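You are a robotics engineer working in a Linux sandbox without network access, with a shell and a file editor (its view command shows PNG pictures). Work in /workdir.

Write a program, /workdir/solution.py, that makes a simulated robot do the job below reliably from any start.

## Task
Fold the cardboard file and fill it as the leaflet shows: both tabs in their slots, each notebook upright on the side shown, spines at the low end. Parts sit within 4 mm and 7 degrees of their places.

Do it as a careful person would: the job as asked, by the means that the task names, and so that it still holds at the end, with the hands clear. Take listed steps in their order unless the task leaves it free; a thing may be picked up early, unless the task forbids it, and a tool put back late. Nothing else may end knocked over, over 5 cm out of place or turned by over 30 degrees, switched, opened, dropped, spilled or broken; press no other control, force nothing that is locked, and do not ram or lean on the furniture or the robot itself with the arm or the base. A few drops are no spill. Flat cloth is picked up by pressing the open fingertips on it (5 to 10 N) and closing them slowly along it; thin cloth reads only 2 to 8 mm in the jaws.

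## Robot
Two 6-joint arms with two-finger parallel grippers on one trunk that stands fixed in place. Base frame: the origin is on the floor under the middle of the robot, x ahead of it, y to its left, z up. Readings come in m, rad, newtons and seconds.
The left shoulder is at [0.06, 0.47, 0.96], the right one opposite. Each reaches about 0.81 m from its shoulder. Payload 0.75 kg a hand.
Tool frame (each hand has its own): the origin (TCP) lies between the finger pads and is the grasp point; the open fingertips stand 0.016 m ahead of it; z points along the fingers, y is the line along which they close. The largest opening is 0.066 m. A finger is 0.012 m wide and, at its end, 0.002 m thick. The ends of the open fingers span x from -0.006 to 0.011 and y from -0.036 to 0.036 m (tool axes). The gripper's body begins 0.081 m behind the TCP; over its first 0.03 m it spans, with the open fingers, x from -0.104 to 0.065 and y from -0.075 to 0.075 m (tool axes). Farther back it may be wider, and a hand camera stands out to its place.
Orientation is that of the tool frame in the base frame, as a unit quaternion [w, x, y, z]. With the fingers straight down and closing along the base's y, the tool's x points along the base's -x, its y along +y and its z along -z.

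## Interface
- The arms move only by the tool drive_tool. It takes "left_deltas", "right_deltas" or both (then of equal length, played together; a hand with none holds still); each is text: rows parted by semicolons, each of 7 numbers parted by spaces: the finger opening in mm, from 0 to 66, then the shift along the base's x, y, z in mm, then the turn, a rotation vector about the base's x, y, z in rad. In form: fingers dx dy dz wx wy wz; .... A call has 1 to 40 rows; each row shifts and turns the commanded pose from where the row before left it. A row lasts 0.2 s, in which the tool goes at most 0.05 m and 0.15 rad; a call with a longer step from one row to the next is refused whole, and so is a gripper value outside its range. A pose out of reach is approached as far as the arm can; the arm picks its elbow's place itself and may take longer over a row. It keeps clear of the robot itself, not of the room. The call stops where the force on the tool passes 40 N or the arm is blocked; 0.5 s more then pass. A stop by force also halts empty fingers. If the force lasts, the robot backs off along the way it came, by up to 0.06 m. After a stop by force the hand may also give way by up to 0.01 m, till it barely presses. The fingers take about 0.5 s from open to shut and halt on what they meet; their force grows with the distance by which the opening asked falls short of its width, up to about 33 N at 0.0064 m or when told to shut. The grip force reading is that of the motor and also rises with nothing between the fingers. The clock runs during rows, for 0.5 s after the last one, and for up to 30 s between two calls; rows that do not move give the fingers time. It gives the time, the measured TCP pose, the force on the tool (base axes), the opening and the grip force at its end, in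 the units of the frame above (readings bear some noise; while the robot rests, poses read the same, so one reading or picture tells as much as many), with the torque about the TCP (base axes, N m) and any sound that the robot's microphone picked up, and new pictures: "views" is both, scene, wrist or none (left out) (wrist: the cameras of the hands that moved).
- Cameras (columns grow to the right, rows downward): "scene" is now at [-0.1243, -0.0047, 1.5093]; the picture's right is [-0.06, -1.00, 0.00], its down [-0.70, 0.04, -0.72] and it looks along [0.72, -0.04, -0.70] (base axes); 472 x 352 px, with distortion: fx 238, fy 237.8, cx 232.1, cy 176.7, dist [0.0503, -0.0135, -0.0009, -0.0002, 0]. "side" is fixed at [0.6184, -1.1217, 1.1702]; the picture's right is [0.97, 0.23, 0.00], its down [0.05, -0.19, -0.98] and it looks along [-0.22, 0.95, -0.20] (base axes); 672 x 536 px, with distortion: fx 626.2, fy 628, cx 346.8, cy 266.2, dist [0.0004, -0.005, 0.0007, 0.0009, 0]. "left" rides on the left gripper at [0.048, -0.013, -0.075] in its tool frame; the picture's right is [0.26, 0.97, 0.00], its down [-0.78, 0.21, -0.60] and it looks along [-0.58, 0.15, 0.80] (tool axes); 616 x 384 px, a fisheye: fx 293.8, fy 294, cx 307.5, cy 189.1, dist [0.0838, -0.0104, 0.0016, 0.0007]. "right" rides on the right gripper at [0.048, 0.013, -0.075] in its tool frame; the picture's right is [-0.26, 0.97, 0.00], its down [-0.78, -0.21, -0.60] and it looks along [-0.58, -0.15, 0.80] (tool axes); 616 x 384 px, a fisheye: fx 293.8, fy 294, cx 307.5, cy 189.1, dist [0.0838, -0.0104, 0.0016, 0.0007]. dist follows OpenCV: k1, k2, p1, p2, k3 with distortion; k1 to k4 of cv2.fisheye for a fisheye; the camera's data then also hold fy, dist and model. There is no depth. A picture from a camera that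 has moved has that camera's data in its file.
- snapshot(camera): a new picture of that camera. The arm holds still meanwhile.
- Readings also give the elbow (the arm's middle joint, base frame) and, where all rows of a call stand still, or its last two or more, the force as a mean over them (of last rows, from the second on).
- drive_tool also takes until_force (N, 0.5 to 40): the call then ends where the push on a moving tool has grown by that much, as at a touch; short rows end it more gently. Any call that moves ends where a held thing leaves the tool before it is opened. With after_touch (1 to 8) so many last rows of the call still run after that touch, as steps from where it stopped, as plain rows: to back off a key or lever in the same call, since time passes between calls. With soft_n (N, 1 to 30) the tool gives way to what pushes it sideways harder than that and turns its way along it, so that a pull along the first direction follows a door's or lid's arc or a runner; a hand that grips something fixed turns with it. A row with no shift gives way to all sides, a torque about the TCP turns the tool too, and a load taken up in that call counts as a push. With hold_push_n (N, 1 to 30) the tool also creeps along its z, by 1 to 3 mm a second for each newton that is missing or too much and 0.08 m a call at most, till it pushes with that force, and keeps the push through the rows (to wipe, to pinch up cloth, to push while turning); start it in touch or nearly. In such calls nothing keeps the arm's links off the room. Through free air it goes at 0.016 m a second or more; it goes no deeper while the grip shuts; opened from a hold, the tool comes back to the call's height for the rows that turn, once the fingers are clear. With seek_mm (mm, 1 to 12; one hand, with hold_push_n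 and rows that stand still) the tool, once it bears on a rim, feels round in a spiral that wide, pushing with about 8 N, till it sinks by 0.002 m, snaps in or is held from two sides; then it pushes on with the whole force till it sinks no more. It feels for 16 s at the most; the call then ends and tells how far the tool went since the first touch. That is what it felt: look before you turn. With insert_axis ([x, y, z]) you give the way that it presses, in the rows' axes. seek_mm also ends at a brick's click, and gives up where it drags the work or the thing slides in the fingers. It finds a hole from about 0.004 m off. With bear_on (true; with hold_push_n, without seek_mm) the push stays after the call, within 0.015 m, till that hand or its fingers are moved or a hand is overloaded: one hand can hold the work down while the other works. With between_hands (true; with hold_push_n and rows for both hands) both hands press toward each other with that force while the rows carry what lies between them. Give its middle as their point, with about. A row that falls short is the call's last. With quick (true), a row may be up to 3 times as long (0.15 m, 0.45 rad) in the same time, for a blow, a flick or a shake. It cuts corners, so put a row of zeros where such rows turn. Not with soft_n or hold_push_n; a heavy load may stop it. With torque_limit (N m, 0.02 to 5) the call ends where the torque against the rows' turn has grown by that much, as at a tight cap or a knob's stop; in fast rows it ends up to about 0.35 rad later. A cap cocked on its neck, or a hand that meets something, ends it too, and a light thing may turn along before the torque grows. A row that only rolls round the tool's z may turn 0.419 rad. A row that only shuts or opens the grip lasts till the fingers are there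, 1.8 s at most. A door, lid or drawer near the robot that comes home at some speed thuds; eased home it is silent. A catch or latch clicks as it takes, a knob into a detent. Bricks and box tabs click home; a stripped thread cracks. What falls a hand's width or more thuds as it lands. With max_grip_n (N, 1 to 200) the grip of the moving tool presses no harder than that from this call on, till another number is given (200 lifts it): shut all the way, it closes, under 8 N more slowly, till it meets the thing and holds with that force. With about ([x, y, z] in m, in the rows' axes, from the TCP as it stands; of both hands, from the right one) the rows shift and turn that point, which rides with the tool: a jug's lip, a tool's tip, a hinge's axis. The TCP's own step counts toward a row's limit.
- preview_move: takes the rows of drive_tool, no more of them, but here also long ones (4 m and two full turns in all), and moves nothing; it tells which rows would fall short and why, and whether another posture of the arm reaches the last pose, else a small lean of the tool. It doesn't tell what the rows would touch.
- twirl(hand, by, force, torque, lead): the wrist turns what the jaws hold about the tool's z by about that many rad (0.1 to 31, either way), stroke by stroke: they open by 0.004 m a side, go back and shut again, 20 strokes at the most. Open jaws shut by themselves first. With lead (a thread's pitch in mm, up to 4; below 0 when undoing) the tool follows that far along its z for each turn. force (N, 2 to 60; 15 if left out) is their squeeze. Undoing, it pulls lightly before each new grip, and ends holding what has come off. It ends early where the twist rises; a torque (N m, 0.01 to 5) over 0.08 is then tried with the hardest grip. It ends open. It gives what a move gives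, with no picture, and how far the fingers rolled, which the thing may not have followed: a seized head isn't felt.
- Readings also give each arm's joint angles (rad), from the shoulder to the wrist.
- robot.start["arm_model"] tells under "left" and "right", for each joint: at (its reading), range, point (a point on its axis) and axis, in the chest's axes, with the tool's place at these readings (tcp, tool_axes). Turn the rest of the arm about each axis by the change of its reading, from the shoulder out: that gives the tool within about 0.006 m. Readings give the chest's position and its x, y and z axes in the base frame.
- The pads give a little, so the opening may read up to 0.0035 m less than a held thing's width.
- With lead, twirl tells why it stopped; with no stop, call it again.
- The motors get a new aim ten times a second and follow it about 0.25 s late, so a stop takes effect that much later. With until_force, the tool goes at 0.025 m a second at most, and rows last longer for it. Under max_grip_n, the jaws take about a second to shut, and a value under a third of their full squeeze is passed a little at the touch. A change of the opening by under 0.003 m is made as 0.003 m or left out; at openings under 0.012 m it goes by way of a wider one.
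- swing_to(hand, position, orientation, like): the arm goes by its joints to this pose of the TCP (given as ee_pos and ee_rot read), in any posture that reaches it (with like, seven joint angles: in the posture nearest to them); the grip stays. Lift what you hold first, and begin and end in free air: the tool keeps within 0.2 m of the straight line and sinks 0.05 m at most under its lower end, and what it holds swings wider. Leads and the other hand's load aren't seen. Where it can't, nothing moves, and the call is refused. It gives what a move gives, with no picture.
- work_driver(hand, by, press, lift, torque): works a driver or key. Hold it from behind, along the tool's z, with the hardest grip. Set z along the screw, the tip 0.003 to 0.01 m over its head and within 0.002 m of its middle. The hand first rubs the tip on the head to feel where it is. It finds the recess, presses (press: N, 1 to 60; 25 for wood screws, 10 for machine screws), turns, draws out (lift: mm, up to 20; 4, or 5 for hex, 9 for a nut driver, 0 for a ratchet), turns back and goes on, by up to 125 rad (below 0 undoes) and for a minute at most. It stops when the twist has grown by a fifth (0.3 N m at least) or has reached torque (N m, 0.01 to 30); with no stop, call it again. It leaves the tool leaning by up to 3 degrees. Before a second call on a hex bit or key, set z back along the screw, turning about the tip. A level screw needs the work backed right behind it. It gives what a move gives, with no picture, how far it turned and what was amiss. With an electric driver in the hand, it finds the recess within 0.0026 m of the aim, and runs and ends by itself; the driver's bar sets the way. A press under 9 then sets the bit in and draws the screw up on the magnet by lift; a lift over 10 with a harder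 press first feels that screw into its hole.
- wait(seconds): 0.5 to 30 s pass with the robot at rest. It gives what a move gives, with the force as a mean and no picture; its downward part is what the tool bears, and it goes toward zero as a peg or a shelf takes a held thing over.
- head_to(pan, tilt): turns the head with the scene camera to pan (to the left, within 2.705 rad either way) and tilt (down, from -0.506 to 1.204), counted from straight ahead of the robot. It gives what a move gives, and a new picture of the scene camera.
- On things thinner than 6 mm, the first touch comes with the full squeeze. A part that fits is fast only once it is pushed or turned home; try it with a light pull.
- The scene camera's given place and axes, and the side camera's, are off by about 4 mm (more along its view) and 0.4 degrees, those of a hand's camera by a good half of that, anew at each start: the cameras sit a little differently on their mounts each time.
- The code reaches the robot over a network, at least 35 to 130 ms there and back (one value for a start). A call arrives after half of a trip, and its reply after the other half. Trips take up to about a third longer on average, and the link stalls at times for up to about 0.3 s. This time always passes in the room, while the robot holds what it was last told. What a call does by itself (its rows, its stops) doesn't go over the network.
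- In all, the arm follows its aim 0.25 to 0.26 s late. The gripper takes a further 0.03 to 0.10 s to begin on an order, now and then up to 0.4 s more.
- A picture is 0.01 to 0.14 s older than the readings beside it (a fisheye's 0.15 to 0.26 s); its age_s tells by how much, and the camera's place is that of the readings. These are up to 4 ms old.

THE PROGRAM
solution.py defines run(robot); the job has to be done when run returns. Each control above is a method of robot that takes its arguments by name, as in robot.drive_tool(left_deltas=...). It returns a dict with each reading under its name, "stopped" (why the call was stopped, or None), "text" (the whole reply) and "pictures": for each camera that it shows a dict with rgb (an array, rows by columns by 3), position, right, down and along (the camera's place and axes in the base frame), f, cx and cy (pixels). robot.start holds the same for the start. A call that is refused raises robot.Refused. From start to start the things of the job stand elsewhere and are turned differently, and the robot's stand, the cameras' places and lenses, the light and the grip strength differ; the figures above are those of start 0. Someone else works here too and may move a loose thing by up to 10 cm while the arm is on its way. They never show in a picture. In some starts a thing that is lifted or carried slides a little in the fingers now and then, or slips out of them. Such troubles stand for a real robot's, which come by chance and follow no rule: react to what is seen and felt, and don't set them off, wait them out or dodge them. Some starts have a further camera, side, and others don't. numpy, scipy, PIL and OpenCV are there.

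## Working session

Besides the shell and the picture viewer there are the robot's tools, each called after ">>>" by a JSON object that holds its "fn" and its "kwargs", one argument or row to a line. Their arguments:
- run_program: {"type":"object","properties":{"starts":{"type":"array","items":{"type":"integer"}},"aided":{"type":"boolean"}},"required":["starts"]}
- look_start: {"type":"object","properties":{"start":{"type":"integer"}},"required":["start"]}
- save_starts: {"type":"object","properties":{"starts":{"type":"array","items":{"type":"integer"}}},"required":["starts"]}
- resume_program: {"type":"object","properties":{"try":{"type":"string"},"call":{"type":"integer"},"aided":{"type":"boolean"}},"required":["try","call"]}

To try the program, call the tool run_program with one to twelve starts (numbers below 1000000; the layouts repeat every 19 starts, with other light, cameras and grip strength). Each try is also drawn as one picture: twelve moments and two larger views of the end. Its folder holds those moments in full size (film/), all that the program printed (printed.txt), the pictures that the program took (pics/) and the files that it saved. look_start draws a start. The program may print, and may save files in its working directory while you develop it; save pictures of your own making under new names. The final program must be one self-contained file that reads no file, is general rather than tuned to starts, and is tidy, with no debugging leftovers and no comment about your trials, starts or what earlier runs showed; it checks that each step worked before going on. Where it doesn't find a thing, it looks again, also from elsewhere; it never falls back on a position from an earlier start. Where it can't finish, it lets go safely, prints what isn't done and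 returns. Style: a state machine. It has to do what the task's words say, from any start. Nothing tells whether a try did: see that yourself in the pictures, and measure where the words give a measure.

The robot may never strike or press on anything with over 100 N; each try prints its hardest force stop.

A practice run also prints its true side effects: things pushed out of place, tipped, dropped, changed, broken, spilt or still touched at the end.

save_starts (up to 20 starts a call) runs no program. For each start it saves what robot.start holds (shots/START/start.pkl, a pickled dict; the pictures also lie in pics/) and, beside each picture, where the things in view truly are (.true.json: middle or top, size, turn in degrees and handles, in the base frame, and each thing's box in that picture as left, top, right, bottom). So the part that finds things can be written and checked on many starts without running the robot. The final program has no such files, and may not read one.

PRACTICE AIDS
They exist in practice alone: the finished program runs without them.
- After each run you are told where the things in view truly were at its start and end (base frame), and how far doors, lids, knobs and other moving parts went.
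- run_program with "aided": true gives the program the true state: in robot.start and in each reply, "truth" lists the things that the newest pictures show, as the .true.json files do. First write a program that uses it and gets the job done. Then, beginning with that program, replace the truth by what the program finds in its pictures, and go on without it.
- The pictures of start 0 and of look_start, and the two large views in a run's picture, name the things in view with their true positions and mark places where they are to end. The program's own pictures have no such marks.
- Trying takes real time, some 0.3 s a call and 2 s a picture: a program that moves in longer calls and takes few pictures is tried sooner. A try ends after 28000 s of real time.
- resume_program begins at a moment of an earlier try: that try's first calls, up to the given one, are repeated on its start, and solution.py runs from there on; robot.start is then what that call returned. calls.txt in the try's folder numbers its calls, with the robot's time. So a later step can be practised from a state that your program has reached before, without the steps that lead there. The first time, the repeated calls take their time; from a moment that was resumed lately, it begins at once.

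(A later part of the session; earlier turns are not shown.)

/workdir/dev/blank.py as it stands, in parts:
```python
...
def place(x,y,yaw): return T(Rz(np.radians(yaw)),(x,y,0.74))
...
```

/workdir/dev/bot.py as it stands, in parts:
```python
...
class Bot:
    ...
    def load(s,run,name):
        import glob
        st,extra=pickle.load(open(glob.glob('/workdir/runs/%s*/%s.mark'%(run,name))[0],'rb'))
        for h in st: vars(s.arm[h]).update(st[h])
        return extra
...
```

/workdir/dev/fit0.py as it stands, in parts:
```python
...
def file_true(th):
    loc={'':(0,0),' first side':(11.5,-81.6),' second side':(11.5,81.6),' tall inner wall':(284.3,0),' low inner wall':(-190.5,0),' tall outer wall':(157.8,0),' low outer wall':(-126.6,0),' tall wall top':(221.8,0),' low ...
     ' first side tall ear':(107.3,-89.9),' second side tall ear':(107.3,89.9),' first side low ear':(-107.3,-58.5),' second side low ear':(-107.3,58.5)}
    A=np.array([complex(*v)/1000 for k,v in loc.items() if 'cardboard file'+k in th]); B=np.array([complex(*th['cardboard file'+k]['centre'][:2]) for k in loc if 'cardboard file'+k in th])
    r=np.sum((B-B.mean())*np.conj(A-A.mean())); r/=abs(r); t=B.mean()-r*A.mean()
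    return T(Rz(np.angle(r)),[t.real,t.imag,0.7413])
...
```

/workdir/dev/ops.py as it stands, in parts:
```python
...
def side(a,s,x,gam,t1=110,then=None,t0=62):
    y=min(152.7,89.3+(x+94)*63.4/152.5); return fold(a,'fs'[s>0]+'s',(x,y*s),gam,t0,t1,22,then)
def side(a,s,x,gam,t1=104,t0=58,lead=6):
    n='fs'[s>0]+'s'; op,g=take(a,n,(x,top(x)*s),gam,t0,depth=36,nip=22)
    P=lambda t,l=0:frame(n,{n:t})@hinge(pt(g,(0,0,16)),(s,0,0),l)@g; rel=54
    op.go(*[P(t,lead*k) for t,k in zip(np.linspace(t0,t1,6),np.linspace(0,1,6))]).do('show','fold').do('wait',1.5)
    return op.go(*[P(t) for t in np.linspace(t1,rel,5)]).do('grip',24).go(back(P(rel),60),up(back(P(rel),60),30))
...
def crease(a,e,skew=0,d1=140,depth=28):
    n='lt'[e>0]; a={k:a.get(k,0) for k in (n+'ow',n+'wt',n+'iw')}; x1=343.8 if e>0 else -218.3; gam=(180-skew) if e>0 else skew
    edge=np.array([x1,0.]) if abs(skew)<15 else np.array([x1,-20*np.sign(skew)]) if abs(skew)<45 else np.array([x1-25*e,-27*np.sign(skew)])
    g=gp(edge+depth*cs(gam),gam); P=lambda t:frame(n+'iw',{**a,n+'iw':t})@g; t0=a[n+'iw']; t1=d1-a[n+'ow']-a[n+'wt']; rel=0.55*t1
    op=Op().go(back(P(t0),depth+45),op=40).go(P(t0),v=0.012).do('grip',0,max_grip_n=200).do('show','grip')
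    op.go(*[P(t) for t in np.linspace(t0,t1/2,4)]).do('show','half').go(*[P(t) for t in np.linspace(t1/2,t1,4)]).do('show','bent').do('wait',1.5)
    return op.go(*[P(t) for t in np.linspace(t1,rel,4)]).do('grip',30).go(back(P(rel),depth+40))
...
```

View /workdir/dev/a.png

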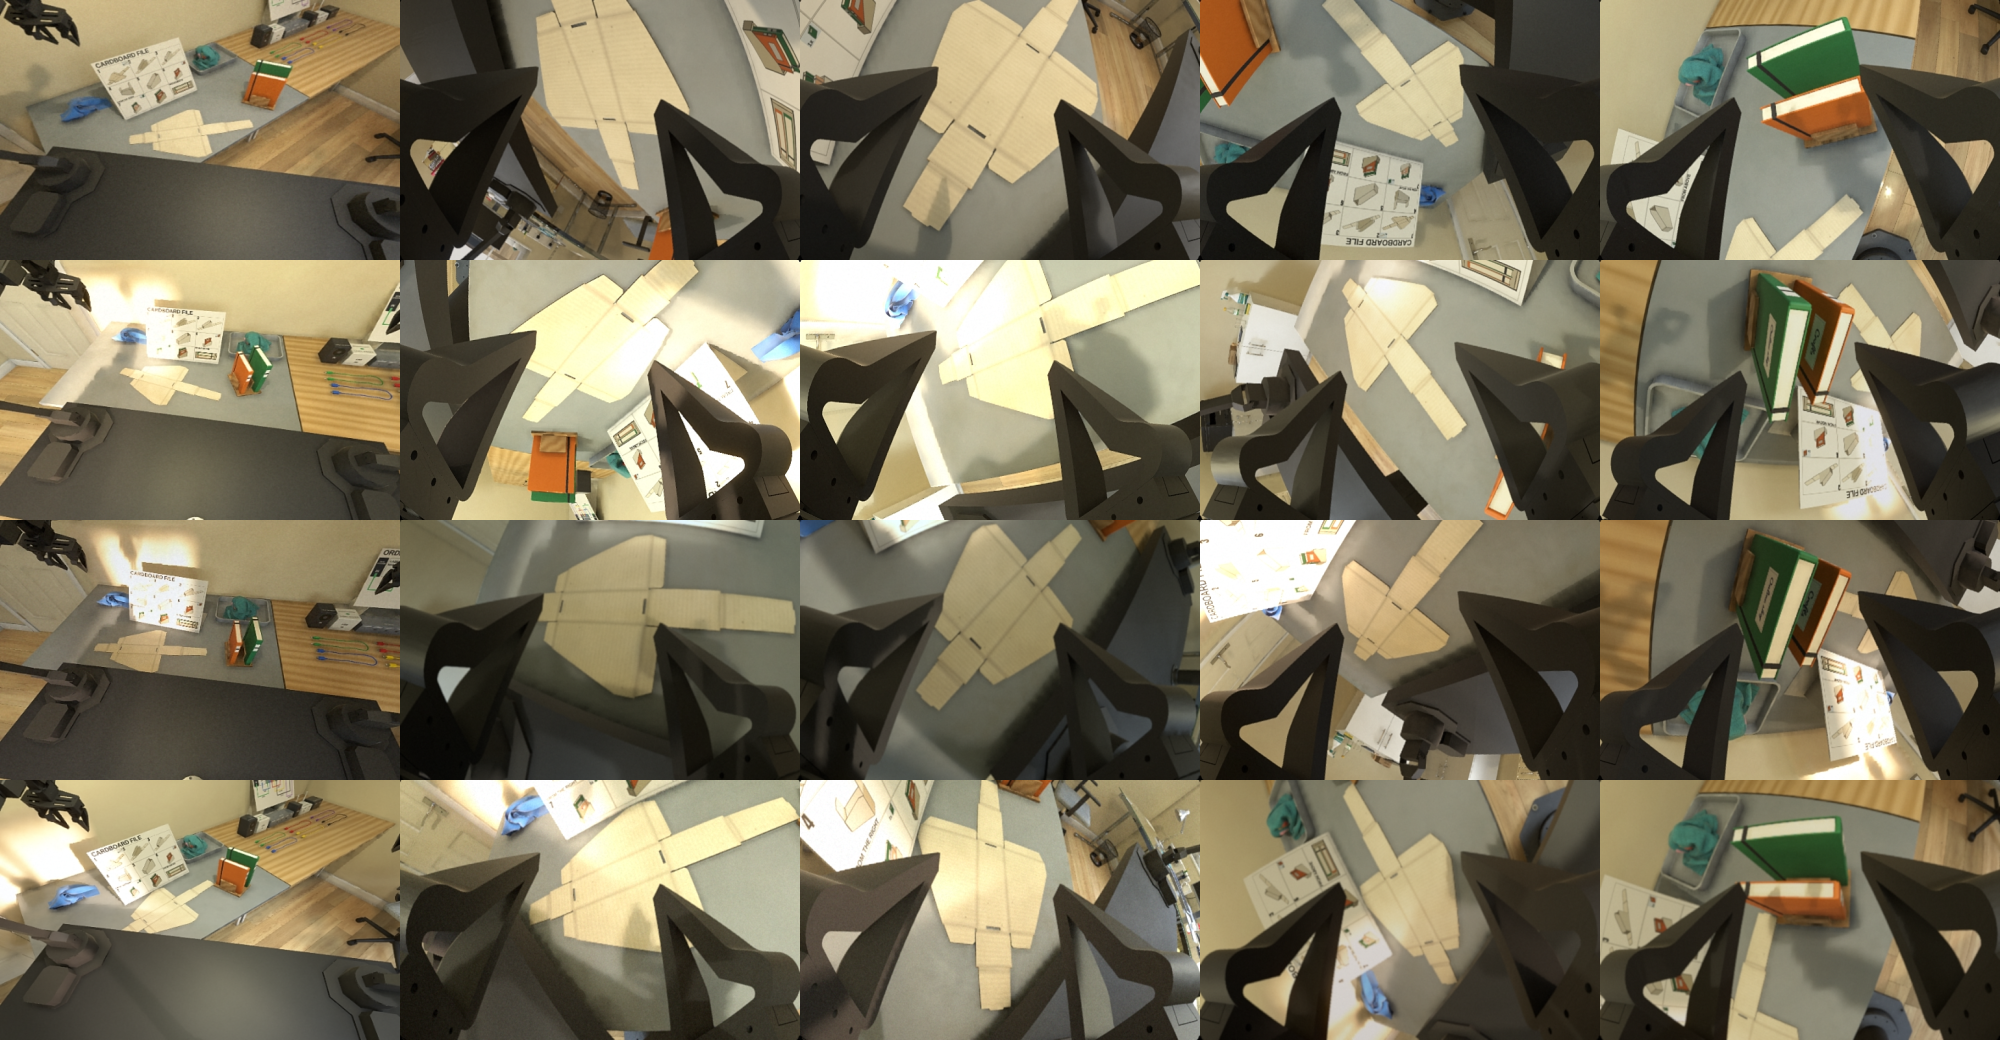

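```bash
mkdir -p /workdir/src; cd /workdir/src; cat > 10_base.py <<'E'
"""Fold the cardboard file and stand both notebooks in it, as the leaflet shows.

Lengths are in mm, joint angles in rad, the angles of the card in degrees.
"""
import re
from collections import namedtuple

import cv2
import numpy as np
from scipy.ndimage import gaussian_filter, map_coordinates
from scipy.spatial.transform import Rotation

TABLE = 740.0
X, Y, Z = np.eye(3)
HERE = np.eye(4)


class Trouble(Exception):
    """A step could not be done or did not work."""


# ---------------------------------------------------------------- geometry

def unit(v):
    v = np.asarray(v, float)
    return v / np.maximum(np.linalg.norm(v, axis=-1, keepdims=True), 1e-12)


def cs(degrees):
    return np.array([np.cos(np.radians(degrees)), np.sin(np.radians(degrees))])


def rotation(vector):
    vector = np.asarray(vector, float)
    return Rotation.from_rotvec(vector.reshape(-1, 3)).as_matrix().reshape(*vector.shape, 3)


def turn_between(a, b):
    return Rotation.from_matrix(b[:3, :3] @ a[:3, :3].T).as_rotvec()


def pose(axes=np.eye(3), origin=(0, 0, 0)):
    axes, origin = np.asarray(axes, float), np.asarray(origin, float)
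    out = np.zeros(np.broadcast_shapes(axes.shape[:-2], origin.shape[:-1]) + (4, 4))
    out[..., :3, :3], out[..., :3, 3], out[..., 3, 3] = axes, origin, 1
    return out


def shift(x=0.0, y=0.0, z=0.0):
    return pose(origin=(x, y, z))


def inverse(frame):
    return np.linalg.inv(frame)


def carry(frame, points):
    """Points (n, 3) or one point of a frame, or of many frames, in the parent's axes."""
    points = np.asarray(points, float)
    if points.ndim == 1:
        return frame[..., :3, :3] @ points + frame[..., :3, 3]
    return points @ np.swapaxes(frame[..., :3, :3], -1, -2) + frame[..., None, :3, 3]


def hinge(point, axis, degrees):
    axes = rotation(np.multiply.outer(np.radians(degrees), np.asarray(axis, float)))
    return pose(axes, point - axes @ np.asarray(point, float))


def twist(v):
    return pose(rotation(v[3:]), v[:3])


def on_table(spot):
    """The frame of a thing that stands at x, y and is turned by so many degrees."""
    spot = np.asarray(spot, float)
    origin = np.stack([spot[..., 0], spot[..., 1], spot[..., 0] * 0 + TABLE], -1)
    return pose(rotation(np.multiply.outer(np.radians(spot[..., 2]), Z)), origin)


def spot_of(frame):
    return np.array([frame[0, 3], frame[1, 3], np.degrees(np.arctan2(frame[1, 0], frame[0, 0]))])


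def grid(*ranges):
    return np.stack(np.meshgrid(*ranges, indexing='ij'), -1).reshape(-1, len(ranges))


def blend(a, b, t):
    axes = rotation(np.multiply.outer(t, turn_between(a, b))) @ a[:3, :3]
    return pose(axes, a[:3, 3] + np.multiply.outer(t, b[:3, 3] - a[:3, 3]))


def fill_in(start, goals, step, angle):
    """The poses after start, through the goals, at most a step and an angle apart."""
    path = []
    for goal in goals:
        far = np.linalg.norm(goal[:3, 3] - start[:3, 3]) / step
        n = max(1, int(np.ceil(max(far, np.linalg.norm(turn_between(start, goal)) / angle))))
        path.extend(blend(start, goal, np.arange(1, n + 1) / n))
        start = goal
    return path


def box_distance(points, frame, half):
    out = abs((points - frame[:3, 3]) @ frame[:3, :3]) - half
    return np.linalg.norm(np.maximum(out, 0), axis=-1) + np.minimum(out.max(-1), 0)

E
cat > 20_kin.py <<'E'

# -------------------------------------------------------------- kinematics

SHOULDER = {'left': np.array([60., 470, 960]), 'right': np.array([60., -470, 960])}
SENSE = {'left': np.array([-1., 1, 1, -1, 1, -1]), 'right': np.ones(6)}
LOWEST = np.array([-3.05, -1.815, 0.035, -3.05, -1.83, -3.05])
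HIGHEST = np.array([3.05, 1.22, 3.106, 3.05, 2.199, 3.05])
UPPER_ARM, KINK, FOREARM, HAND = np.hypot(300, 60), np.arctan2(60, 300), 300.0, 199.7


def chain(side, joints):
    """The tool's pose, and each joint's axis and a point on it."""
    q = joints * SENSE[side]
    turns = rotation(q[:, None] * [Z, Y, Y, Z, Y, Z])
    r = [turns[0]]
    for turn in turns[1:]:
        r.append(r[-1] @ turn)
    elbow = SHOULDER[side] + r[1] @ [60, 0, 300]
    wrist = elbow + FOREARM * r[2][:, 2]
    axes = np.array([Z, r[0][:, 1], r[0][:, 1], r[2][:, 2], r[3][:, 1], r[4][:, 2]])
    points = np.array([SHOULDER[side], SHOULDER[side], elbow, wrist, wrist, wrist])
    return pose(r[5], wrist + HAND * r[5][:, 2]), axes * SENSE[side][:, None], points


def forward(side, joints):
    return chain(side, joints)[0]


def jacobian(side, joints):
    tool, axes, points = chain(side, joints)
    return np.cross(axes, tool[:3, 3] - points).T


def weight_torque(side, joints):
    """What the arm's own weight asks of each joint, in N m."""
    tool, axes, points = chain(side, joints)
    masses = ((2, 0.6 * points[2] + 0.4 * points[1], 0.8), (3, (points[3] + points[2]) / 2, 0.75),
              (6, carry(tool, (-15, 0, -130)), 0.9))
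    torque = np.zeros(6)
    for n, at, kg in masses:
        torque[:n] += (axes[:n] * np.cross(at - points[:n], -9.81e-3 * kg * Z)).sum(1)
    return torque


def bend(reach, height):
    """Shoulder and elbow angles that put the wrist so far from the shoulder."""
    cosine = (reach ** 2 + height ** 2 - UPPER_ARM ** 2 - FOREARM ** 2) / (2 * UPPER_ARM * FOREARM)
    elbow = np.arccos(np.clip(cosine, -1, 1))
    lean = np.arctan2(reach, height) - np.arctan2(FOREARM * np.sin(elbow), UPPER_ARM + FOREARM * np.cos(elbow))
    return lean - KINK, elbow + KINK


def solve(side, tools):
    """Joint angles for tool poses, for both postures of the wrist: (2, ..., 6)."""
    axes = tools[..., :3, :3]
    wrist = tools[..., :3, 3] - HAND * axes[..., 2] - SHOULDER[side]
    pan = np.arctan2(wrist[..., 1], wrist[..., 0])
    lean, elbow = bend(np.hypot(wrist[..., 0], wrist[..., 1]), wrist[..., 2])
    c1, s1, c, s = np.cos(pan), np.sin(pan), np.cos(lean + elbow), np.sin(lean + elbow)
    rows = [[c1 * c, s1 * c, -s], [-s1, c1, 0 * s], [c1 * s, s1 * s, c]]
    w = np.stack([np.stack(row, -1) for row in rows], -2) @ axes
    pitch = np.arccos(np.clip(w[..., 2, 2], -1, 1))
    return SENSE[side] * np.stack([np.stack(
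        [pan, lean, elbow, np.arctan2(k * w[..., 1, 2], k * w[..., 0, 2]), k * pitch,
         np.arctan2(k * w[..., 2, 1], -k * w[..., 2, 0])], -1) for k in (1, -1)])

E
cat > 30_card.py <<'E'

# ---------------------------------------------------------------- the file
# Its frame: the origin under the middle of the floor, x to the tall end, y to the second side.
# Its state: x, y and turn on the table, then the angle of each crease.

FIRST, SECOND, LOW, TALL = -1, 1, -1, 1
CARD = 3.0
Panel = namedtuple('Panel', 'parent point axis outline')
WALL_X = {TALL: (97.2, 218.1, 225.0, 343.8), LOW: (97.2, 155.4, 162.2, 218.3)}
EAR_X, EAR_TIP, SIDE_Y = 94.0, 121.5, 31.5


def band(x0, x1, w0, w1):
    return np.array([(x0, -w0), (x1, -w1), (x1, w1), (x0, w0)])


def side_top(x):
    return min(152.7, 89.3 + (x + EAR_X) * 63.4 / 152.5)


def cut_blank():
    panels = {'floor': Panel(None, None, None, band(-97.2, 97.2, SIDE_Y, SIDE_Y))}
    for s in (FIRST, SECOND):
        outline = [(-EAR_X, SIDE_Y), (-EAR_X, 89.3), (58.5, 152.7), (EAR_X, 152.7), (EAR_X, SIDE_Y)]
        panels['side', s] = Panel('floor', (0, s * SIDE_Y, CARD / 2), s * X, np.array(outline) * (1, s))
        for e, root, tip in ((LOW, 87.5, 75.5), (TALL, 149.5, 138.7)):
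            outline = [(EAR_X, 35), (EAR_X, root), (EAR_TIP, tip), (EAR_TIP, 39), (EAR_TIP - 4, 35)]
            panels['ear', s, e] = Panel(('side', s), (e * EAR_X, 0, CARD / 2), -e * Y, np.array(outline) * (e, s))
    for e, x in WALL_X.items():
        parent = 'floor'
        for i, (part, w0, w1) in enumerate((('outer', 33, 33), ('top', 28.7, 28.7), ('inner', 28.8, 25.6))):
            panels[part, e] = Panel(parent, (e * x[i], 0, CARD / 2), -e * Y, band(e * x[i], e * x[i + 1], w0, w1))
            parent = part, e
    return panels


PANELS = cut_blank()
NUMBER = {name: i for i, name in enumerate(PANELS)}
SLOT = {name: i + 2 for name, i in NUMBER.items() if i}


def lineage(name):
    return [] if name == 'floor' else lineage(PANELS[name].parent) + [name]


def altered(state, changes):
    state = np.array(state, float)
    for name, angle in changes.items():
        state[SLOT[name]] = angle
    return state


def panel_frame(name, state):
    """Takes a point of the flat blank to where this panel has it, in the file's frame."""
    frame = HERE
    for link in lineage(name):
        frame = frame @ hinge(PANELS[link].point, PANELS[link].axis, state[..., SLOT[link]])
    return frame


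def panel_frames(state):
    """The frames of all panels in the base frame: (..., panels, 4, 4)."""
    frames = {'floor': on_table(state[..., :3])}
    for name, slot in SLOT.items():
        panel = PANELS[name]
        frames[name] = frames[panel.parent] @ hinge(panel.point, panel.axis, state[..., slot])
    return np.stack(list(frames.values()), -3)


def edges_of(outline):
    """Start, direction, outward normal and length of each edge of a convex outline."""
    for a, b in zip(outline, np.roll(outline, -1, 0)):
        along = unit(b - a)
        out = np.array([along[1], -along[0]])
        yield a, along, out * np.sign(out @ (a - outline.mean(0))), np.linalg.norm(b - a)


def model_blank(spacing=4.0):
    """Points along all edges with their outward normals and panels, and the faces of each panel."""
    points, normals, owners, faces = [], [], [], []
    for i, panel in enumerate(PANELS.values()):
        planes = [(0, 0, -1, 0), (0, 0, 1, -CARD)]
        for a, along, out, length in edges_of(panel.outline):
            planes.append((*out, 0, -out @ a))
            n = int((length - 3) / spacing)
            for t in (np.arange(n) - (n - 1) / 2) * spacing + length / 2:
                points.append((*(a + t * along), CARD / 2))
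                normals.append((*out, 0))
                owners.append(i)
        faces.append((planes + planes)[:7])
    return np.array(points), np.array(normals), np.array(owners), np.array(faces, float)


EDGE_POINTS, EDGE_NORMALS, EDGE_PANEL, FACES = model_blank()
MOVED_BY = np.array([[link in lineage(name) for link in SLOT] for name in PANELS])
HINGE_POINTS = np.array([PANELS[name].point for name in SLOT])
HINGE_AXES = np.array([PANELS[name].axis for name in SLOT])


def each(frames, points, w=1):
    """Row by row, points (w=1) or directions (w=0) carried by their own frames."""
    return (frames[..., :3, :3] @ points[..., None])[..., 0] + w * frames[..., :3, 3]


def cast(frames, eye, rays):
    """The first panel that each unit ray meets (-1 for none), and how far away."""
    planes = (FACES @ inverse(frames)).reshape(-1, 4)
    slope = (planes[:, :3] @ rays.T).reshape(len(PANELS), 7, -1)
    t = -(planes @ np.append(eye, 1)).reshape(-1, 7, 1) / np.where(slope == 0, 1e-9, slope)
    enter, leave = np.where(slope < 0, t, 0).max(1), np.where(slope >= 0, t, np.inf).min(1)
    depth = np.where(enter < leave, enter, np.inf)
    return np.where(np.isfinite(depth.min(0)), depth.argmin(0), -1), depth.min(0)


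Contour = namedtuple('Contour', 'points across panel outer')


def contour(state, eye):
    """The edges of the card that show from a point; outer ones have no card behind them."""
    frames = panel_frames(state)
    own = frames[EDGE_PANEL]
    points, out, face = each(own, EDGE_POINTS), each(own, EDGE_NORMALS, 0), own[:, :3, 2]
    across = unit(np.cross(np.cross(face, out), points - eye))
    across *= np.sign((across * out).sum(1))[:, None]
    points = points + CARD / 2 * np.sign((across * face).sum(1))[:, None] * face
    far = np.linalg.norm(points - eye, axis=1)
    _, depth = cast(frames, eye, unit(points - 0.3 * across - eye))
    behind, depth_behind = cast(frames, eye, unit(points + 3.5 * across - eye))
    folded = abs((frames[behind, :3, 2] * face).sum(1)) < 0.87
    inner = (behind != EDGE_PANEL) & (folded | (depth_behind > far + 15)) & (depth_behind > far - 4)
    seen = (depth > far - 5) & ((behind < 0) | inner)
    return Contour(points[seen], across[seen], EDGE_PANEL[seen], behind[seen] < 0)


def state_slopes(state, edge):
    """How far each edge point moves across itself for a unit change of each figure of the state."""
    frames = panel_frames(state)
    pivots = np.vstack([frames[0, :3, 3], each(frames[1:], HINGE_POINTS)])
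    axes = np.vstack([Z, each(frames[1:], HINGE_AXES, 0)])
    slopes = np.radians(turning(edge, axes, pivots))
    slopes[:, 1:] *= MOVED_BY[edge.panel]
    return np.hstack([edge.across[:, :2], slopes])


def turning(edge, axes, pivots):
    return (np.cross(axes, edge.points[:, None] - pivots) * edge.across[:, None]).sum(-1)

E
cat > 40_view.py <<'E'

# ---------------------------------------------------------------- pictures

OPEN_FINGERS = [np.array([(0, 108), (224, 88), (230, 130), (128, 384), (0, 384)]),
                np.array([(376, 165), (396, 136), (505, 208), (616, 242), (616, 384), (406, 384)])]


def camera_place(picture):
    axes = np.array([picture['right'], picture['down'], picture['along']]).T
    return pose(axes, 1000 * np.array(picture['position']))


def free_of_fingers(side):
    mask = np.ones((384, 616), np.uint8)
    cv2.fillPoly(mask, OPEN_FINGERS, 0)
    return mask if side == 'left' else mask[:, ::-1]


class View:
    """A picture as maps of brightness and of warmth, with the place of its camera."""

    def __init__(self, picture, place, usable=None):
        self.lens, self.place, self.rgb = picture, place, picture['rgb']
        log = np.log(self.rgb.astype(np.float32) + 10)
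        self.light = gaussian_filter(log.mean(2), 0.6)
        self.warmth = gaussian_filter(0.7 * log[..., 0] + 0.3 * log[..., 1] - log[..., 2], 0.8)
        self.usable = np.ones(self.light.shape, np.uint8) if usable is None else usable

    @property
    def eye(self):
        return self.place[:3, 3]

    def project(self, points):
        return self.pixels((points - self.eye) @ self.place[:3, :3])

    def pixels(self, q):
        k, ahead = self.lens['dist'], np.maximum(q[..., 2], 1e-3)
        if self.lens['model'] == 'fisheye':
            r = np.maximum(np.hypot(q[..., 0], q[..., 1]), 1e-9)
            t = np.minimum(np.arctan2(r, q[..., 2]), 1.5)
            scale = t * np.polyval([k[3], k[2], k[1], k[0], 1], t * t) / r
            x, y = q[..., 0] * scale, q[..., 1] * scale
        else:
            a, b = np.clip(q[..., 0] / ahead, -2, 2), np.clip(q[..., 1] / ahead, -2, 2)
            r2 = a * a + b * b
            scale = np.polyval([k[4], k[1], k[0], 1], np.minimum(r2, 3))
            x = a * scale + 2 * k[2] * a * b + k[3] * (r2 + 2 * a * a)
            y = b * scale + k[2] * (r2 + 2 * b * b) + 2 * k[3] * a * b
        return np.stack([self.lens['f'] * x + self.lens['cx'], self.lens['fy'] * y + self.lens['cy']], -1)

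    def shows(self, pixels):
        return self.read(self.usable, pixels, 0) > 0

    @staticmethod
    def read(image, pixels, order=1):
        return map_coordinates(image, [pixels[..., 1], pixels[..., 0]], order=order)

    def pixel_size(self, points):
        return np.linalg.norm(points - self.eye, axis=-1) / self.lens['f']

    def profiles(self, edge, offsets):
        """The pixels on lines across the edge, at offsets of about so many pixels."""
        middle = self.project(edge.points)
        step = self.project(edge.points + edge.across * self.pixel_size(edge.points)[:, None]) - middle
        return middle[:, None] + offsets[:, None] * step[:, None]

E
cat > /workdir/dev/build.py <<'E'
import glob
open('/workdir/dev/sol.py','w').write(''.join(open(f).read() for f in sorted(glob.glob('/workdir/src/*.py'))).rstrip()+'\n')
E
cd /workdir; python3 dev/build.py; cat > dev/cal1.py <<'E'
import sys,pickle,time; sys.path.insert(0,'/workdir/dev')
from sol import *
from fit0 import file_true
np.set_printoptions(precision=2,suppress=True,linewidth=200)
def reading(r,h):
    q=r[h+'_ee_rot']; return pose(Rotation.from_quat([*q[1:],q[0]]).as_matrix(),1000*np.array(r[h+'_ee_pos']))
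def true_state(th):
    F=file_true(th); F[:3,3]*=1000; return np.r_[spot_of(F),np.zeros(12)]
def strength(v,edge,offs,d=1.0):
    a,b=v.profiles(edge,offs-d),v.profiles(edge,offs+d); F=v.light+1.5*v.warmth
    return v.read(F,a)-v.read(F,b),v.shows(a).all(1)&v.shows(b).all(1)
def measure(v,edge,R):
    offs=np.arange(-R,R+.01,.25); g,ok=strength(v,edge,offs); k=g.argmax(1); ok&=(g.max(1)>0.06)&(k>0)&(k<len(offs)-1)
    return offs[k],ok
def cam_slopes(v,e): return -np.hstack([e.across@v.place[:3,:3],turning(e,v.place[:3,:3].T,v.eye)])
def robust(J,r,prior,x0,c):
    x=np.zeros(J.shape[1])
    for i in range(6):
        w=1/(1+((r-J@x)/c)**2); x=np.linalg.solve(J.T@(J*w[:,None])+np.diag(prior**-2.),J.T@(w*r)-x0/prior**2)
    return x
def align(v,state):
    e=contour(state,v.eye); P,N=e.points[::3],e.across[::3]; F=gaussian_filter(v.light+1.5*v.warmth,1.3); c=np.r_[state[:2],0]
    g=grid(np.arange(-45,46,5),np.arange(-45,46,5),np.arange(-7.5,8,1.5)); M=shift(*c)@pose(rotation(np.radians(g[:,2:])*Z),g*[1,1,0])@shift(*-c)
    a,b=v.project(carry(M,P-5*N)),v.project(carry(M,P+5*N)); s=(np.clip(v.read(F,a)-v.read(F,b),-.3,.3)*v.shows(a)*v.shows(b)).sum(1)
    v.place=inverse(M[s.argmax()])@v.place
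    for R in (10,6,4,3,3):
        e=contour(state,v.eye); r,ok=measure(v,e,R); px=v.pixel_size(e.points)[:,None]
        v.place=v.place@twist(robust((cam_slopes(v,e)/px)[ok],r[ok],np.array([10]*3+[.03]*3),0,max(.5,R/6)))
    e=contour(state,v.eye); r,ok=measure(v,e,3); return e,r,ok
def draw(v,state,sc=2):
    im=cv2.resize(v.rgb[...,::-1],None,fx=sc,fy=sc,interpolation=cv2.INTER_CUBIC); e=contour(state,v.eye)
    for p,o in zip(v.project(e.points),e.outer): cv2.circle(im,tuple(np.round(np.clip((p+.5)*sc-.5,-9,9999)).astype(int)),1,(0,0,255) if o else (255,0,0),-1)
    return im
if __name__=='__main__':
    import glob; out={}
    for f in sorted(glob.glob('runs/*/survey.pkl')):
        D=pickle.load(open(f,'rb'))
        if len(D['views'])<10: continue
        st=true_state(D['truth']); L=[]; t=time.time()
        for tag,h,q,d,p,op in D['views']:
            if tag!='cal': continue
            mount=inverse(reading(D['start'],h))@camera_place(D['start']['pictures'][h])
            v=View(p,camera_place(p),free_of_fingers(h)); e,r,ok=align(v,st); L.append((h,q,d,mount,v.place,e,r,ok,v.pixel_size(e.points)))
        print(f,time.time()-t,[(int(x[7].sum()),round(float(np.median(abs(x[6][x[7]]))),2)) for x in L]); out[f]=(st,L)
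        if 'start0' in f: tag,h,q,d,p,op=D['views'][7]; v=View(p,L[7][4]); cv2.imwrite('dev/a.png',draw(v,st,3)[:,300:1500])
    pickle.dump(out,open('dev/cal1.pkl','wb'))
E
python3 dev/cal1.py
```

```text
runs/068_start0/survey.pkl 5.623561382293701 [(205, 0.25), (254, 0.25), (237, 0.25), (213, 0.25), (246, 0.25), (234, 0.25), (280, 0.25), (242, 0.0), (275, 0.25), (269, 0.25), (322, 0.25), (313, 0.25), (282, 0.25), (313, 0.25), (276, 0.25), (304, 0.25)]
runs/068_start15/survey.pkl 5.624730110168457 [(263, 0.25), (265, 0.25), (272, 0.25), (276, 0.25), (246, 0.25), (311, 0.25), (264, 0.25), (279, 0.25), (220, 0.25), (282, 0.25), (324, 0.25), (305, 0.25), (300, 0.25), (308, 0.25), (310, 0.25), (323, 0.25)]
runs/068_start16/survey.pkl 4.645792245864868 [(270, 0.25), (280, 0.25), (304, 0.25), (292, 0.25), (290, 0.25), (282, 0.25), (269, 0.0), (297, 0.25), (241, 0.25), (217, 0.25), (311, 0.25), (290, 0.25), (339, 0.25), (338, 0.25), (310, 0.0), (319, 0.25)]
runs/068_start2/survey.pkl 6.0774924755096436 [(261, 0.25), (247, 0.25), (236, 0.25), (244, 0.0), (237, 0.25), (240, 0.25), (200, 0.25), (198, 0.25), (271, 0.25), (268, 0.25), (297, 0.25), (315, 0.25), (312, 0.25), (294, 0.25), (292, 0.25), (273, 0.25)]
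```

View /workdir/dev/a.png

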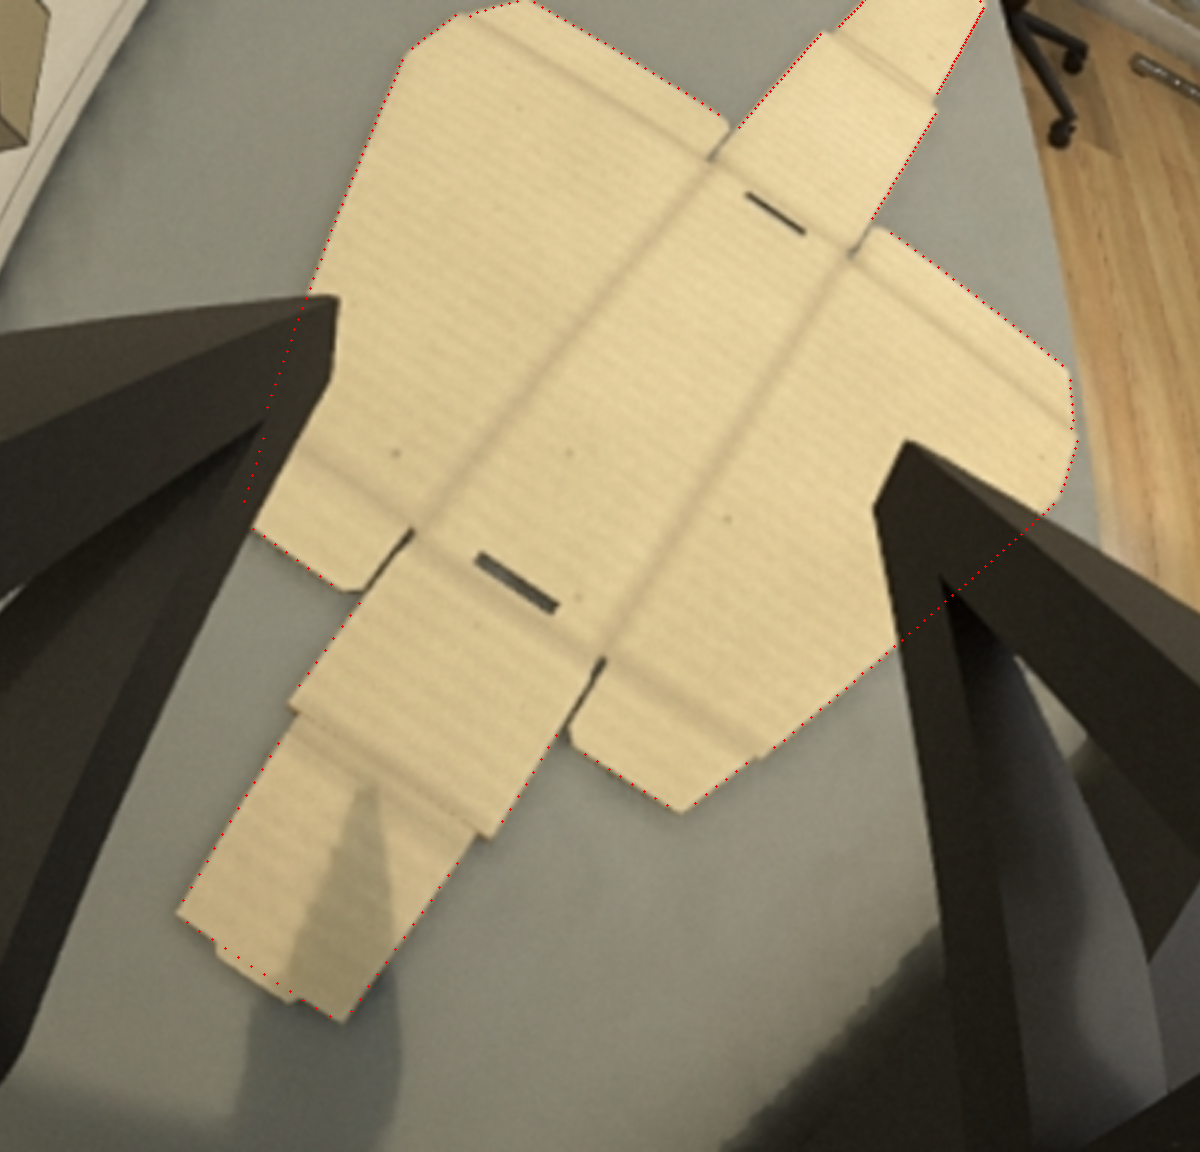

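```bash
cd /workdir; cat > dev/cal2.py <<'E'
from cal1 import *
from scipy.optimize import least_squares
out=pickle.load(open('dev/cal1.pkl','rb'))
class V: pass
def info(C,e,ok,px):
    v=V(); v.place=C; v.eye=C[:3,3]; J=(cam_slopes(v,e)/px[:,None])[ok]; H=J.T@J/0.5**2/12
    return np.linalg.cholesky(np.linalg.inv(np.linalg.inv(H)+np.diag([.3]*3+[.001]*3)**2)).T
def log6(M): return np.r_[M[:3,3],Rotation.from_matrix(M[:3,:3]).as_rotvec()]
def fit(L,h,G=np.zeros(6),B=np.zeros(6),free=(),verbose=False):
    L=[x for x in L if x[0]==h]; W=[info(x[4],x[5],x[7],x[8]) for x in L]; tq=[weight_torque(h,x[1]) for x in L]
    sig=np.r_[[.04]*6,[2.]*3,[.004]*3,[.3,.3,.001],[.01 if 'g' in free else 1e-7]*6,[.01 if 'b' in free else 1e-7]*6,[3 if 'p' in free else 1e-5]*3,[.01 if 'p' in free else 1e-7]*3]
    def model(x,i): return twist(np.r_[x[12:14],0,0,0,x[14]])@shift(*SHOULDER[h])@twist(x[27:33])@shift(*-SHOULDER[h])@forward(h,L[i][1]+x[:6]+(G+x[15:21])*tq[i]+(B+x[21:27])*L[i][2])@L[i][3]@twist(x[6:12])
    def res(u):
        x=u*sig; return np.r_[np.concatenate([W[i]@log6(inverse(L[i][4])@model(x,i)) for i in range(len(L))]),u]
    s=least_squares(res,np.zeros(len(sig)),method='lm'); x=s.x*sig
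    tip=[carry(model(x,i)@inverse(L[i][3]),(0,0,16))-carry(L[i][4]@inverse(L[i][3]),(0,0,16)) for i in range(len(L))]
    return s.cost*2,x,np.array(tip)
if __name__=='__main__':
  for f,(st,L) in out.items():
    for h in SHOULDER:
        for free in ('','g','b','p','gb','gbp'):
            c,x,tip=fit(L,h,free=free); print(f[5:16],h[0],'%-3s'%free,'%.0f'%c,'tip',np.sqrt((tip**2).mean(0)).round(1),*((np.degrees(x[:6]).round(1),x[6:9].round(1),'g',(x[15:21]*1e3).round(1),'b',(x[21:27]*1e3).round(1)) if free in('gb',) else ()))
E
cd dev; python3 -c "import os;os.chdir('..');exec(open('dev/cal2.py').read().replace('from cal1','import sys;sys.path.insert(0,\"dev\")\nfrom cal1'))"
```

```text
068_start0/ l     112 tip [1.9 1.3 1.9]
068_start0/ l g   102 tip [1.8 1.4 2.1]
068_start0/ l b   103 tip [1.9 1.2 1.9]
068_start0/ l p   48 tip [1.4 1.  1.5]
068_start0/ l gb  90 tip [1.8 1.3 2.1] [-0.3 -0.3  0.8  2.3 -1.5 -1.7] [-0.1  3.4 -0.6] g [ 0.   0.7 -3.4  6.9  7.6  3.8] b [11.1  0.5 -0.5  0.2  1.1 -0.4]
068_start0/ l gbp 41 tip [1.3 1.  1.5]
068_start0/ r     101 tip [2.7 3.1 3.3]
068_start0/ r g   79 tip [2.5 3.  3.7]
068_start0/ r b   88 tip [3.  2.9 3.5]
068_start0/ r p   22 tip [0.8 0.9 1.2]
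068_start0/ r gb  75 tip [2.5 2.7 3.9] [ 0.8 -0.2 -0.  -0.4 -2.2  2.4] [1.  3.3 1.2] g [ 0.  -0.   0.9 10.   7.9  3.4] b [10.  -0.2 -2.1  0.6 -0.7  0.8]
068_start0/ r gbp 20 tip [0.8 0.9 1.2]
068_start15 l     75 tip [2.  0.6 1.5]
068_start15 l g   72 tip [2.  0.7 1.6]
068_start15 l b   71 tip [1.9 0.6 1.5]
068_start15 l p   39 tip [1.1 0.7 0.8]
068_start15 l gb  70 tip [1.9 0.6 1.6] [ 0.3 -0.2  0.3  0.2 -1.2 -2.1] [-0.6  0.3 -6.2] g [ 0.   0.6 -0.2  0.2  2.1 -3.6] b [ 3.2  0.1  0.3 -1.4  0.1 -0. ]
068_start15 l gbp 36 tip [1.  0.6 0.8]
068_start15 r     82 tip [2.4 2.8 3.5]
068_start15 r g   75 tip [2.5 2.5 3.6]
068_start15 r b   76 tip [2.3 2.5 3.5]
068_start15 r p   21 tip [1.4 0.7 1.1]
068_start15 r gb  67 tip [2.2 2.1 3.4] [-1.5 -3.  -1.1  3.6  0.9  0.5] [-0.3 -2.3 -1.5] g [ 0.   5.8  6.9  4.6 -1.8  7.8] b [ 0.1 -5.7 -0.   0.5  2.3  0.8]
068_start15 r gbp 18 tip [1.3 0.7 1.1]
068_start16 l     496 tip [2.5 1.6 1.2]
068_start16 l g   236 tip [2.5 2.1 1.7]
068_start16 l b   402 tip [2.5 1.4 1.1]
068_start16 l p   61 tip [1.1 0.6 1. ]
068_start16 l gb  199 tip [2.1 2.  1.6] [-1.4  2.   0.2  0.4  4.  -5.3] [ 2.2 -3.4  3.7] g [  0.   -3.2  -8.4 -34.8  -6.2  -2.1] b [-8.  -0.8  0.8 -0.6 -4.5 -4.4]
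068_start16 l gbp 55 tip [1.  0.8 1. ]
068_start16 r     38 tip [1.3 2.9 2.9]
068_start16 r g   36 tip [1.2 2.7 2.9]
068_start16 r b   37 tip [1.2 2.8 2.9]
068_start16 r p   21 tip [1.2 1.3 1.5]
068_start16 r gb  36 tip [1.2 2.7 2.8] [-0.6  0.2 -0.3  1.   0.8 -4.8] [ 1.2 -0.1  0.9] g [ 0.  -0.6  2.1  0.3 -6.   3.1] b [ 3.5 -0.1 -0.5  1.6 -0.4  0.5]
068_start16 r gbp 18 tip [1.1 1.1 1.2]
068_start2/ l     160 tip [1.7 1.2 1.7]
068_start2/ l g   114 tip [1.6 1.2 1.5]
068_start2/ l b   136 tip [1.7 1.2 1.5]
068_start2/ l p   43 tip [0.8 0.8 1.1]
068_start2/ l gb  96 tip [1.6 1.3 1.7] [ 0.8 -0.3  0.1 -0.7 -1.6  0.3] [ 1.8  2.5 -5. ] g [ 0.   0.7  1.  11.8 13.  13. ] b [ 0.4 -0.3 -0.5 -0.6  1.3 -5.8]
068_start2/ l gbp 36 tip [0.9 0.8 1.1]
068_start2/ r     34 tip [1.  1.1 2.3]
068_start2/ r g   31 tip [1.  1.1 2.3]
068_start2/ r b   31 tip [1.  1.  2.2]
068_start2/ r p   27 tip [0.8 0.4 1.7]
068_start2/ r gb  28 tip [1.  1.  2.1] [ 0.6  0.1  0.1 -1.5 -0.7 -2.3] [ 1.  -2.4 -4.9] g [ 0.  -1.   1.8  3.5 -6.6  2. ] b [ 9.   0.1 -2.2 -1.3 -2.2  0.4]
068_start2/ r gbp 20 tip [0.9 0.4 1.5]
```

```bash
cd /workdir; cat > dev/cal3.py <<'E'
from cal2 import *
for f,(st,L) in out.items():
    for h in SHOULDER:
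        c,x,tip=fit(L,h,free='p'); print(f[5:16],h[0],'%.0f'%c,np.degrees(x[:6]).round(1),'mount',x[6:9].round(1),np.degrees(x[9:12]).round(2),'base',x[27:30].round(1),np.degrees(x[30:33]).round(2))
E
PYTHONPATH=dev python3 dev/cal3.py
```

```text
Traceback (most recent call last):
  File "/workdir/dev/cal3.py", line 1, in <module>
    from cal2 import *
  File "/workdir/dev/cal2.py", line 1, in <module>
    from cal1 import *
  File "/workdir/dev/cal1.py", line 2, in <module>
    from sol import *
  File "/workdir/dev/sol.py", line 8, in <module>
    import cv2
ModuleNotFoundError: No module named 'cv2'
```

```bash
cd /workdir; python3 dev/cal3.py
```

```text
068_start0/ l 48 [-0.7  0.3 -0.2  2.2 -1.6 -1.9] mount [ 0.6  2.7 -0.5] [0.08 0.07 0.07] base [-5.3  0.6 -1.8] [-0.2  -0.13  0.04]
068_start0/ r 22 [ 0.3  0.2 -0.3 -0.5 -2.2  2. ] mount [1.4 2.7 2.7] [-0.13  0.13  0.1 ] base [-6.9 -2.2 -4.3] [0.33 0.07 0.02]
068_start15 l 39 [ 0.2  0.3  0.1  0.2 -1.2 -2. ] mount [-0.4 -0.3 -5.8] [-0.02  0.11  0.11] base [-3.5  1.  -1.7] [ 0.03 -0.45 -0.01]
068_start15 r 21 [-1.1  0.2 -0.1  3.1  1.   0.6] mount [-0.4 -1.7 -1.4] [-0.18  0.09  0.08] base [ 1.  -4.2 -4.2] [ 0.82  0.37 -0.07]
068_start16 l 61 [-0.5  0.3  0.1  0.5  4.  -4.6] mount [ 1.  -0.6 -1. ] [-0.1   0.07  0.09] base [12.7 -2.2 -1.4] [-0.19 -0.3   0.03]
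068_start16 r 21 [-0.4 -0.   0.1  1.   0.8 -4.8] mount [ 0.9 -0.2  1.2] [-0.1  -0.05 -0.11] base [ 1.8 -2.6 -4.5] [ 0.36 -0.02 -0.02]
068_start2/ l 43 [ 0.3 -0.1 -0.1 -0.8 -1.6 -0.1] mount [ 2.2  2.  -5.2] [-0.25  0.07  0.02] base [-5.4 -0.6 -2.8] [-0.05  0.1  -0.02]
068_start2/ r 27 [ 0.4  0.1  0.2 -1.5 -0.7 -2.4] mount [ 0.4 -2.8 -5.1] [0.33 0.05 0.  ] base [-1.3 -1.4 -1.8] [ 0.21 -0.07  0.03]
```

```bash
cd /workdir; cat > dev/cal3.py <<'E'
from cal2 import *
from scipy.optimize import minimize
def links(h,q):
    q=q*SENSE[h]; M=shift(*SHOULDER[h]); F=[]
    for a,ax,d in zip(q,[Z,Y,Y,Z,Y,Z],[(0,0,0),(60,0,300),(0,0,300),(0,0,0),(0,0,0),(0,0,HAND)]):
        F.append(M); M=M@pose(rotation(a*ax))@shift(*d)
    return F,M
def ad(C,F):
    D=inverse(C)@F; R,p=D[:3,:3],D[:3,3]; return np.block([[R,np.cross(p,R.T).T],[0*R,R]])
data=[]
for f,(st,L0) in out.items():
    for h in SHOULDER:
        c,x,tip=fit(L0,h,free='p'); L=[l for l in L0 if l[0]==h]; A=[];y=[];TI=[]
        for l in L:
            F,M=links(h,l[1]+x[:6]); C=M@l[3]; W=info(l[4],l[5],l[7],l[8]); J=[ad(C,f_) for f_ in F]
            Jq=np.array([j[:,3:]@ax for j,ax in zip(J,[Z,Y,Y,Z,Y,Z])]).T*SENSE[h]
            Jall=np.hstack([Jq,np.eye(6),ad(C,shift(*st[:2],740))[:,[0,1,2,5]],*J,Jq*weight_torque(h,l[1]),Jq*l[2]])
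            A.append((W,Jall,log6(inverse(C)@l[4])+Jq@x[:6],Jq,ad(M@shift(0,0,16),C)[:3]))
        data.append(A)
names='off123 off456 mt mr z baset baser upper fore wrist tilt23 tilt456 g123 g456 b123 b456 noise123 noise456'.split()
def sig(p):
    d=dict(zip(names,p)); s=[d['off123']]*3+[d['off456']]*3+[d['mt']]*3+[d['mr']]*3+[.3,.3,d['z'],.001]
    for j,(t,r) in enumerate([('baset','baser'),('wrist','tilt23'),('upper','tilt23'),('fore','tilt456'),('wrist','tilt456'),('wrist','tilt456')]): s+=[d[t]]*3+[d[r]]*3
    return np.array(s+[d['g123']]*3+[d['g456']]*3+[d['b123']]*3+[d['b456']]*3),np.array([d['noise123']]*3+[d['noise456']]*3)
def system(A,p):
    s,n=sig(p); Ws=[np.linalg.inv(np.linalg.cholesky(np.linalg.inv(W.T@W)+(Jq*n)@(Jq*n).T)) for W,J,y,Jq,_ in A]
    return Ws,np.vstack([W@a[1]*s for W,a in zip(Ws,A)]),np.concatenate([W@a[2] for W,a in zip(Ws,A)]),s
def nll(lp):
    t=0
    for A in data:
        Ws,J,y,s=system(A,np.exp(lp)); K=J@J.T+np.eye(len(y)); t+=y@np.linalg.solve(K,y)+np.linalg.slogdet(K)[1]-2*sum(np.log(np.diag(W)).sum() for W in Ws)
    return t/2
p0=np.array([.006,.04,2,.003,.5,2,.003,2,2,1,.002,.002,.001,.003,.001,.001,.001,.001])
r=minimize(nll,np.log(p0),method='L-BFGS-B',bounds=[(np.log(x/100),np.log(x*30)) for x in p0],options=dict(maxiter=40)); p=np.exp(r.x); print(nll(np.log(p0)),r.fun,{n:float('%.2g'%v) for n,v in zip(names,p)})
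for A in data:
    E=[]
    for i in range(len(A)):
        Ws,J,y,s=system(A[:i]+A[i+1:],p); x=s*(J.T@np.linalg.solve(J@J.T+np.eye(len(y)),y)); E.append(np.linalg.norm(A[i][4]@(A[i][2]-A[i][1]@x)))
    print(np.round(E,1),'mount',x[6:9].round(1),'t',x[16:52].reshape(6,6)[[0,2,3,4],:3].round(1).tolist())
E
time python3 dev/cal3.py
```

```text
-661.2080560093831 -764.6221685497485 {'off123': 0.0027, 'off456': 0.037, 'mt': 2.6, 'mr': 0.0026, 'z': 0.24, 'baset': 4.8, 'baser': 0.0055, 'upper': 0.02, 'fore': 0.02, 'wrist': 0.15, 'tilt23': 2e-05, 'tilt456': 2e-05, 'g123': 0.00017, 'g456': 0.00012, 'b123': 1.7e-05, 'b456': 1.7e-05, 'noise123': 1e-05, 'noise456': 1e-05}
[4.5 3.5 0.5 1.5 2.9 2.  3.4 1.9 2.3 1.6] mount [ 0.7  2.8 -0.6] t [[-4.7, 0.9, -2.4], [0.0, -0.0, -0.0], [-0.0, -0.0, 0.0], [-0.0, 0.0, 0.0]]
[1.7 1.8 1.7 1.2 2.9 1.1] mount [1.7 3.1 2.6] t [[-8.2, -0.8, -4.9], [0.0, -0.0, -0.0], [-0.0, -0.0, 0.0], [-0.0, -0.0, 0.0]]
[2.  2.  0.8 1.3 2.2 2.2 1.6 0.8 1.8 3.3] mount [-0.2 -0.5 -5. ] t [[-4.4, 0.6, -1.5], [0.0, 0.0, -0.0], [-0.0, 0.0, 0.0], [0.0, -0.0, 0.0]]
[2.5 2.  2.4 2.  4.  3. ] mount [-0.  -2.  -1.5] t [[4.8, -5.7, -3.5], [-0.0, -0.0, -0.0], [0.0, -0.0, 0.0], [-0.0, 0.0, 0.0]]
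[1.3 2.1 2.5 0.8 1.6 1.9 0.6 1.2 2.6 1.8] mount [ 1.3 -0.7 -1. ] t [[14.2, -1.3, -1.0], [-0.0, 0.0, -0.0], [0.0, 0.0, 0.0], [-0.0, -0.0, 0.0]]
[1.4 3.1 4.2 2.8 1.1 2.7] mount [ 0.6 -0.4  2.2] t [[3.1, -4.6, -4.3], [-0.0, -0.0, -0.0], [0.0, -0.0, -0.0], [0.0, 0.0, -0.0]]
[1.7 1.9 1.8 1.9 2.7 1.9 1.6 1.7 1.4 1.4] mount [ 2.2  2.  -5.2] t [[-5.9, -0.7, -2.9], [0.0, -0.0, -0.0], [-0.0, -0.0, 0.0], [-0.0, 0.0, 0.0]]
[2.2 1.7 1.1 2.4 3.8 2.2] mount [ 0.3 -3.3 -4.4] t [[-3.3, -1.3, -0.9], [0.0, 0.0, 0.0], [0.0, 0.0, 0.0], [-0.0, 0.0, 0.0]]
real	0m9.414s
user	0m12.573s
sys	0m0.105s
```

```bash
cd /workdir; cat > dev/cal4.py <<'E'
from cal2 import *
ims=[]
for f,(st,L) in list(out.items())[:2]:
    D=pickle.load(open(f,'rb'))
    for h in SHOULDER:
        c,x,tip=fit(L,h,free='p'); mount=[l for l in L if l[0]==h][0][3]@twist(x[6:12]); P=[v[4] for v in D['views'] if v[1]==h]
        m=np.mean([np.log(p['rgb']+10.).mean(2) for p in P],0); v=View(P[0],mount); im=np.dstack([np.clip((m-2.5)*90,0,255).astype(np.uint8)]*3); im=cv2.resize(im,None,fx=3,fy=3,interpolation=cv2.INTER_CUBIC)
        for y in (-33,33):
            for x_,z in ((6,16),(-6,16),(6,0),(6,-16),(11,-16),(-6,0),(-6,-16)): cv2.circle(im,tuple(((v.project(np.array([x_,y,z]))+.5)*3).astype(int)),3,(0,0,255) if x_>0 else (0,255,0),-1)
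        ims.append(im[220:720,400:1450]); print(mount[:3,3])
cv2.imwrite('dev/a.png',cv2.resize(np.vstack([np.hstack(ims[:2]),np.hstack(ims[2:])]),None,fx=.75,fy=.75,interpolation=cv2.INTER_AREA))
E
python3 dev/cal4.py
```

```text
[ 46.49 -12.08 -76.12]
[ 44.51  12.22 -74.67]
[ 49.83 -13.83 -77.91]
[ 48.24  13.41 -75.11]
```

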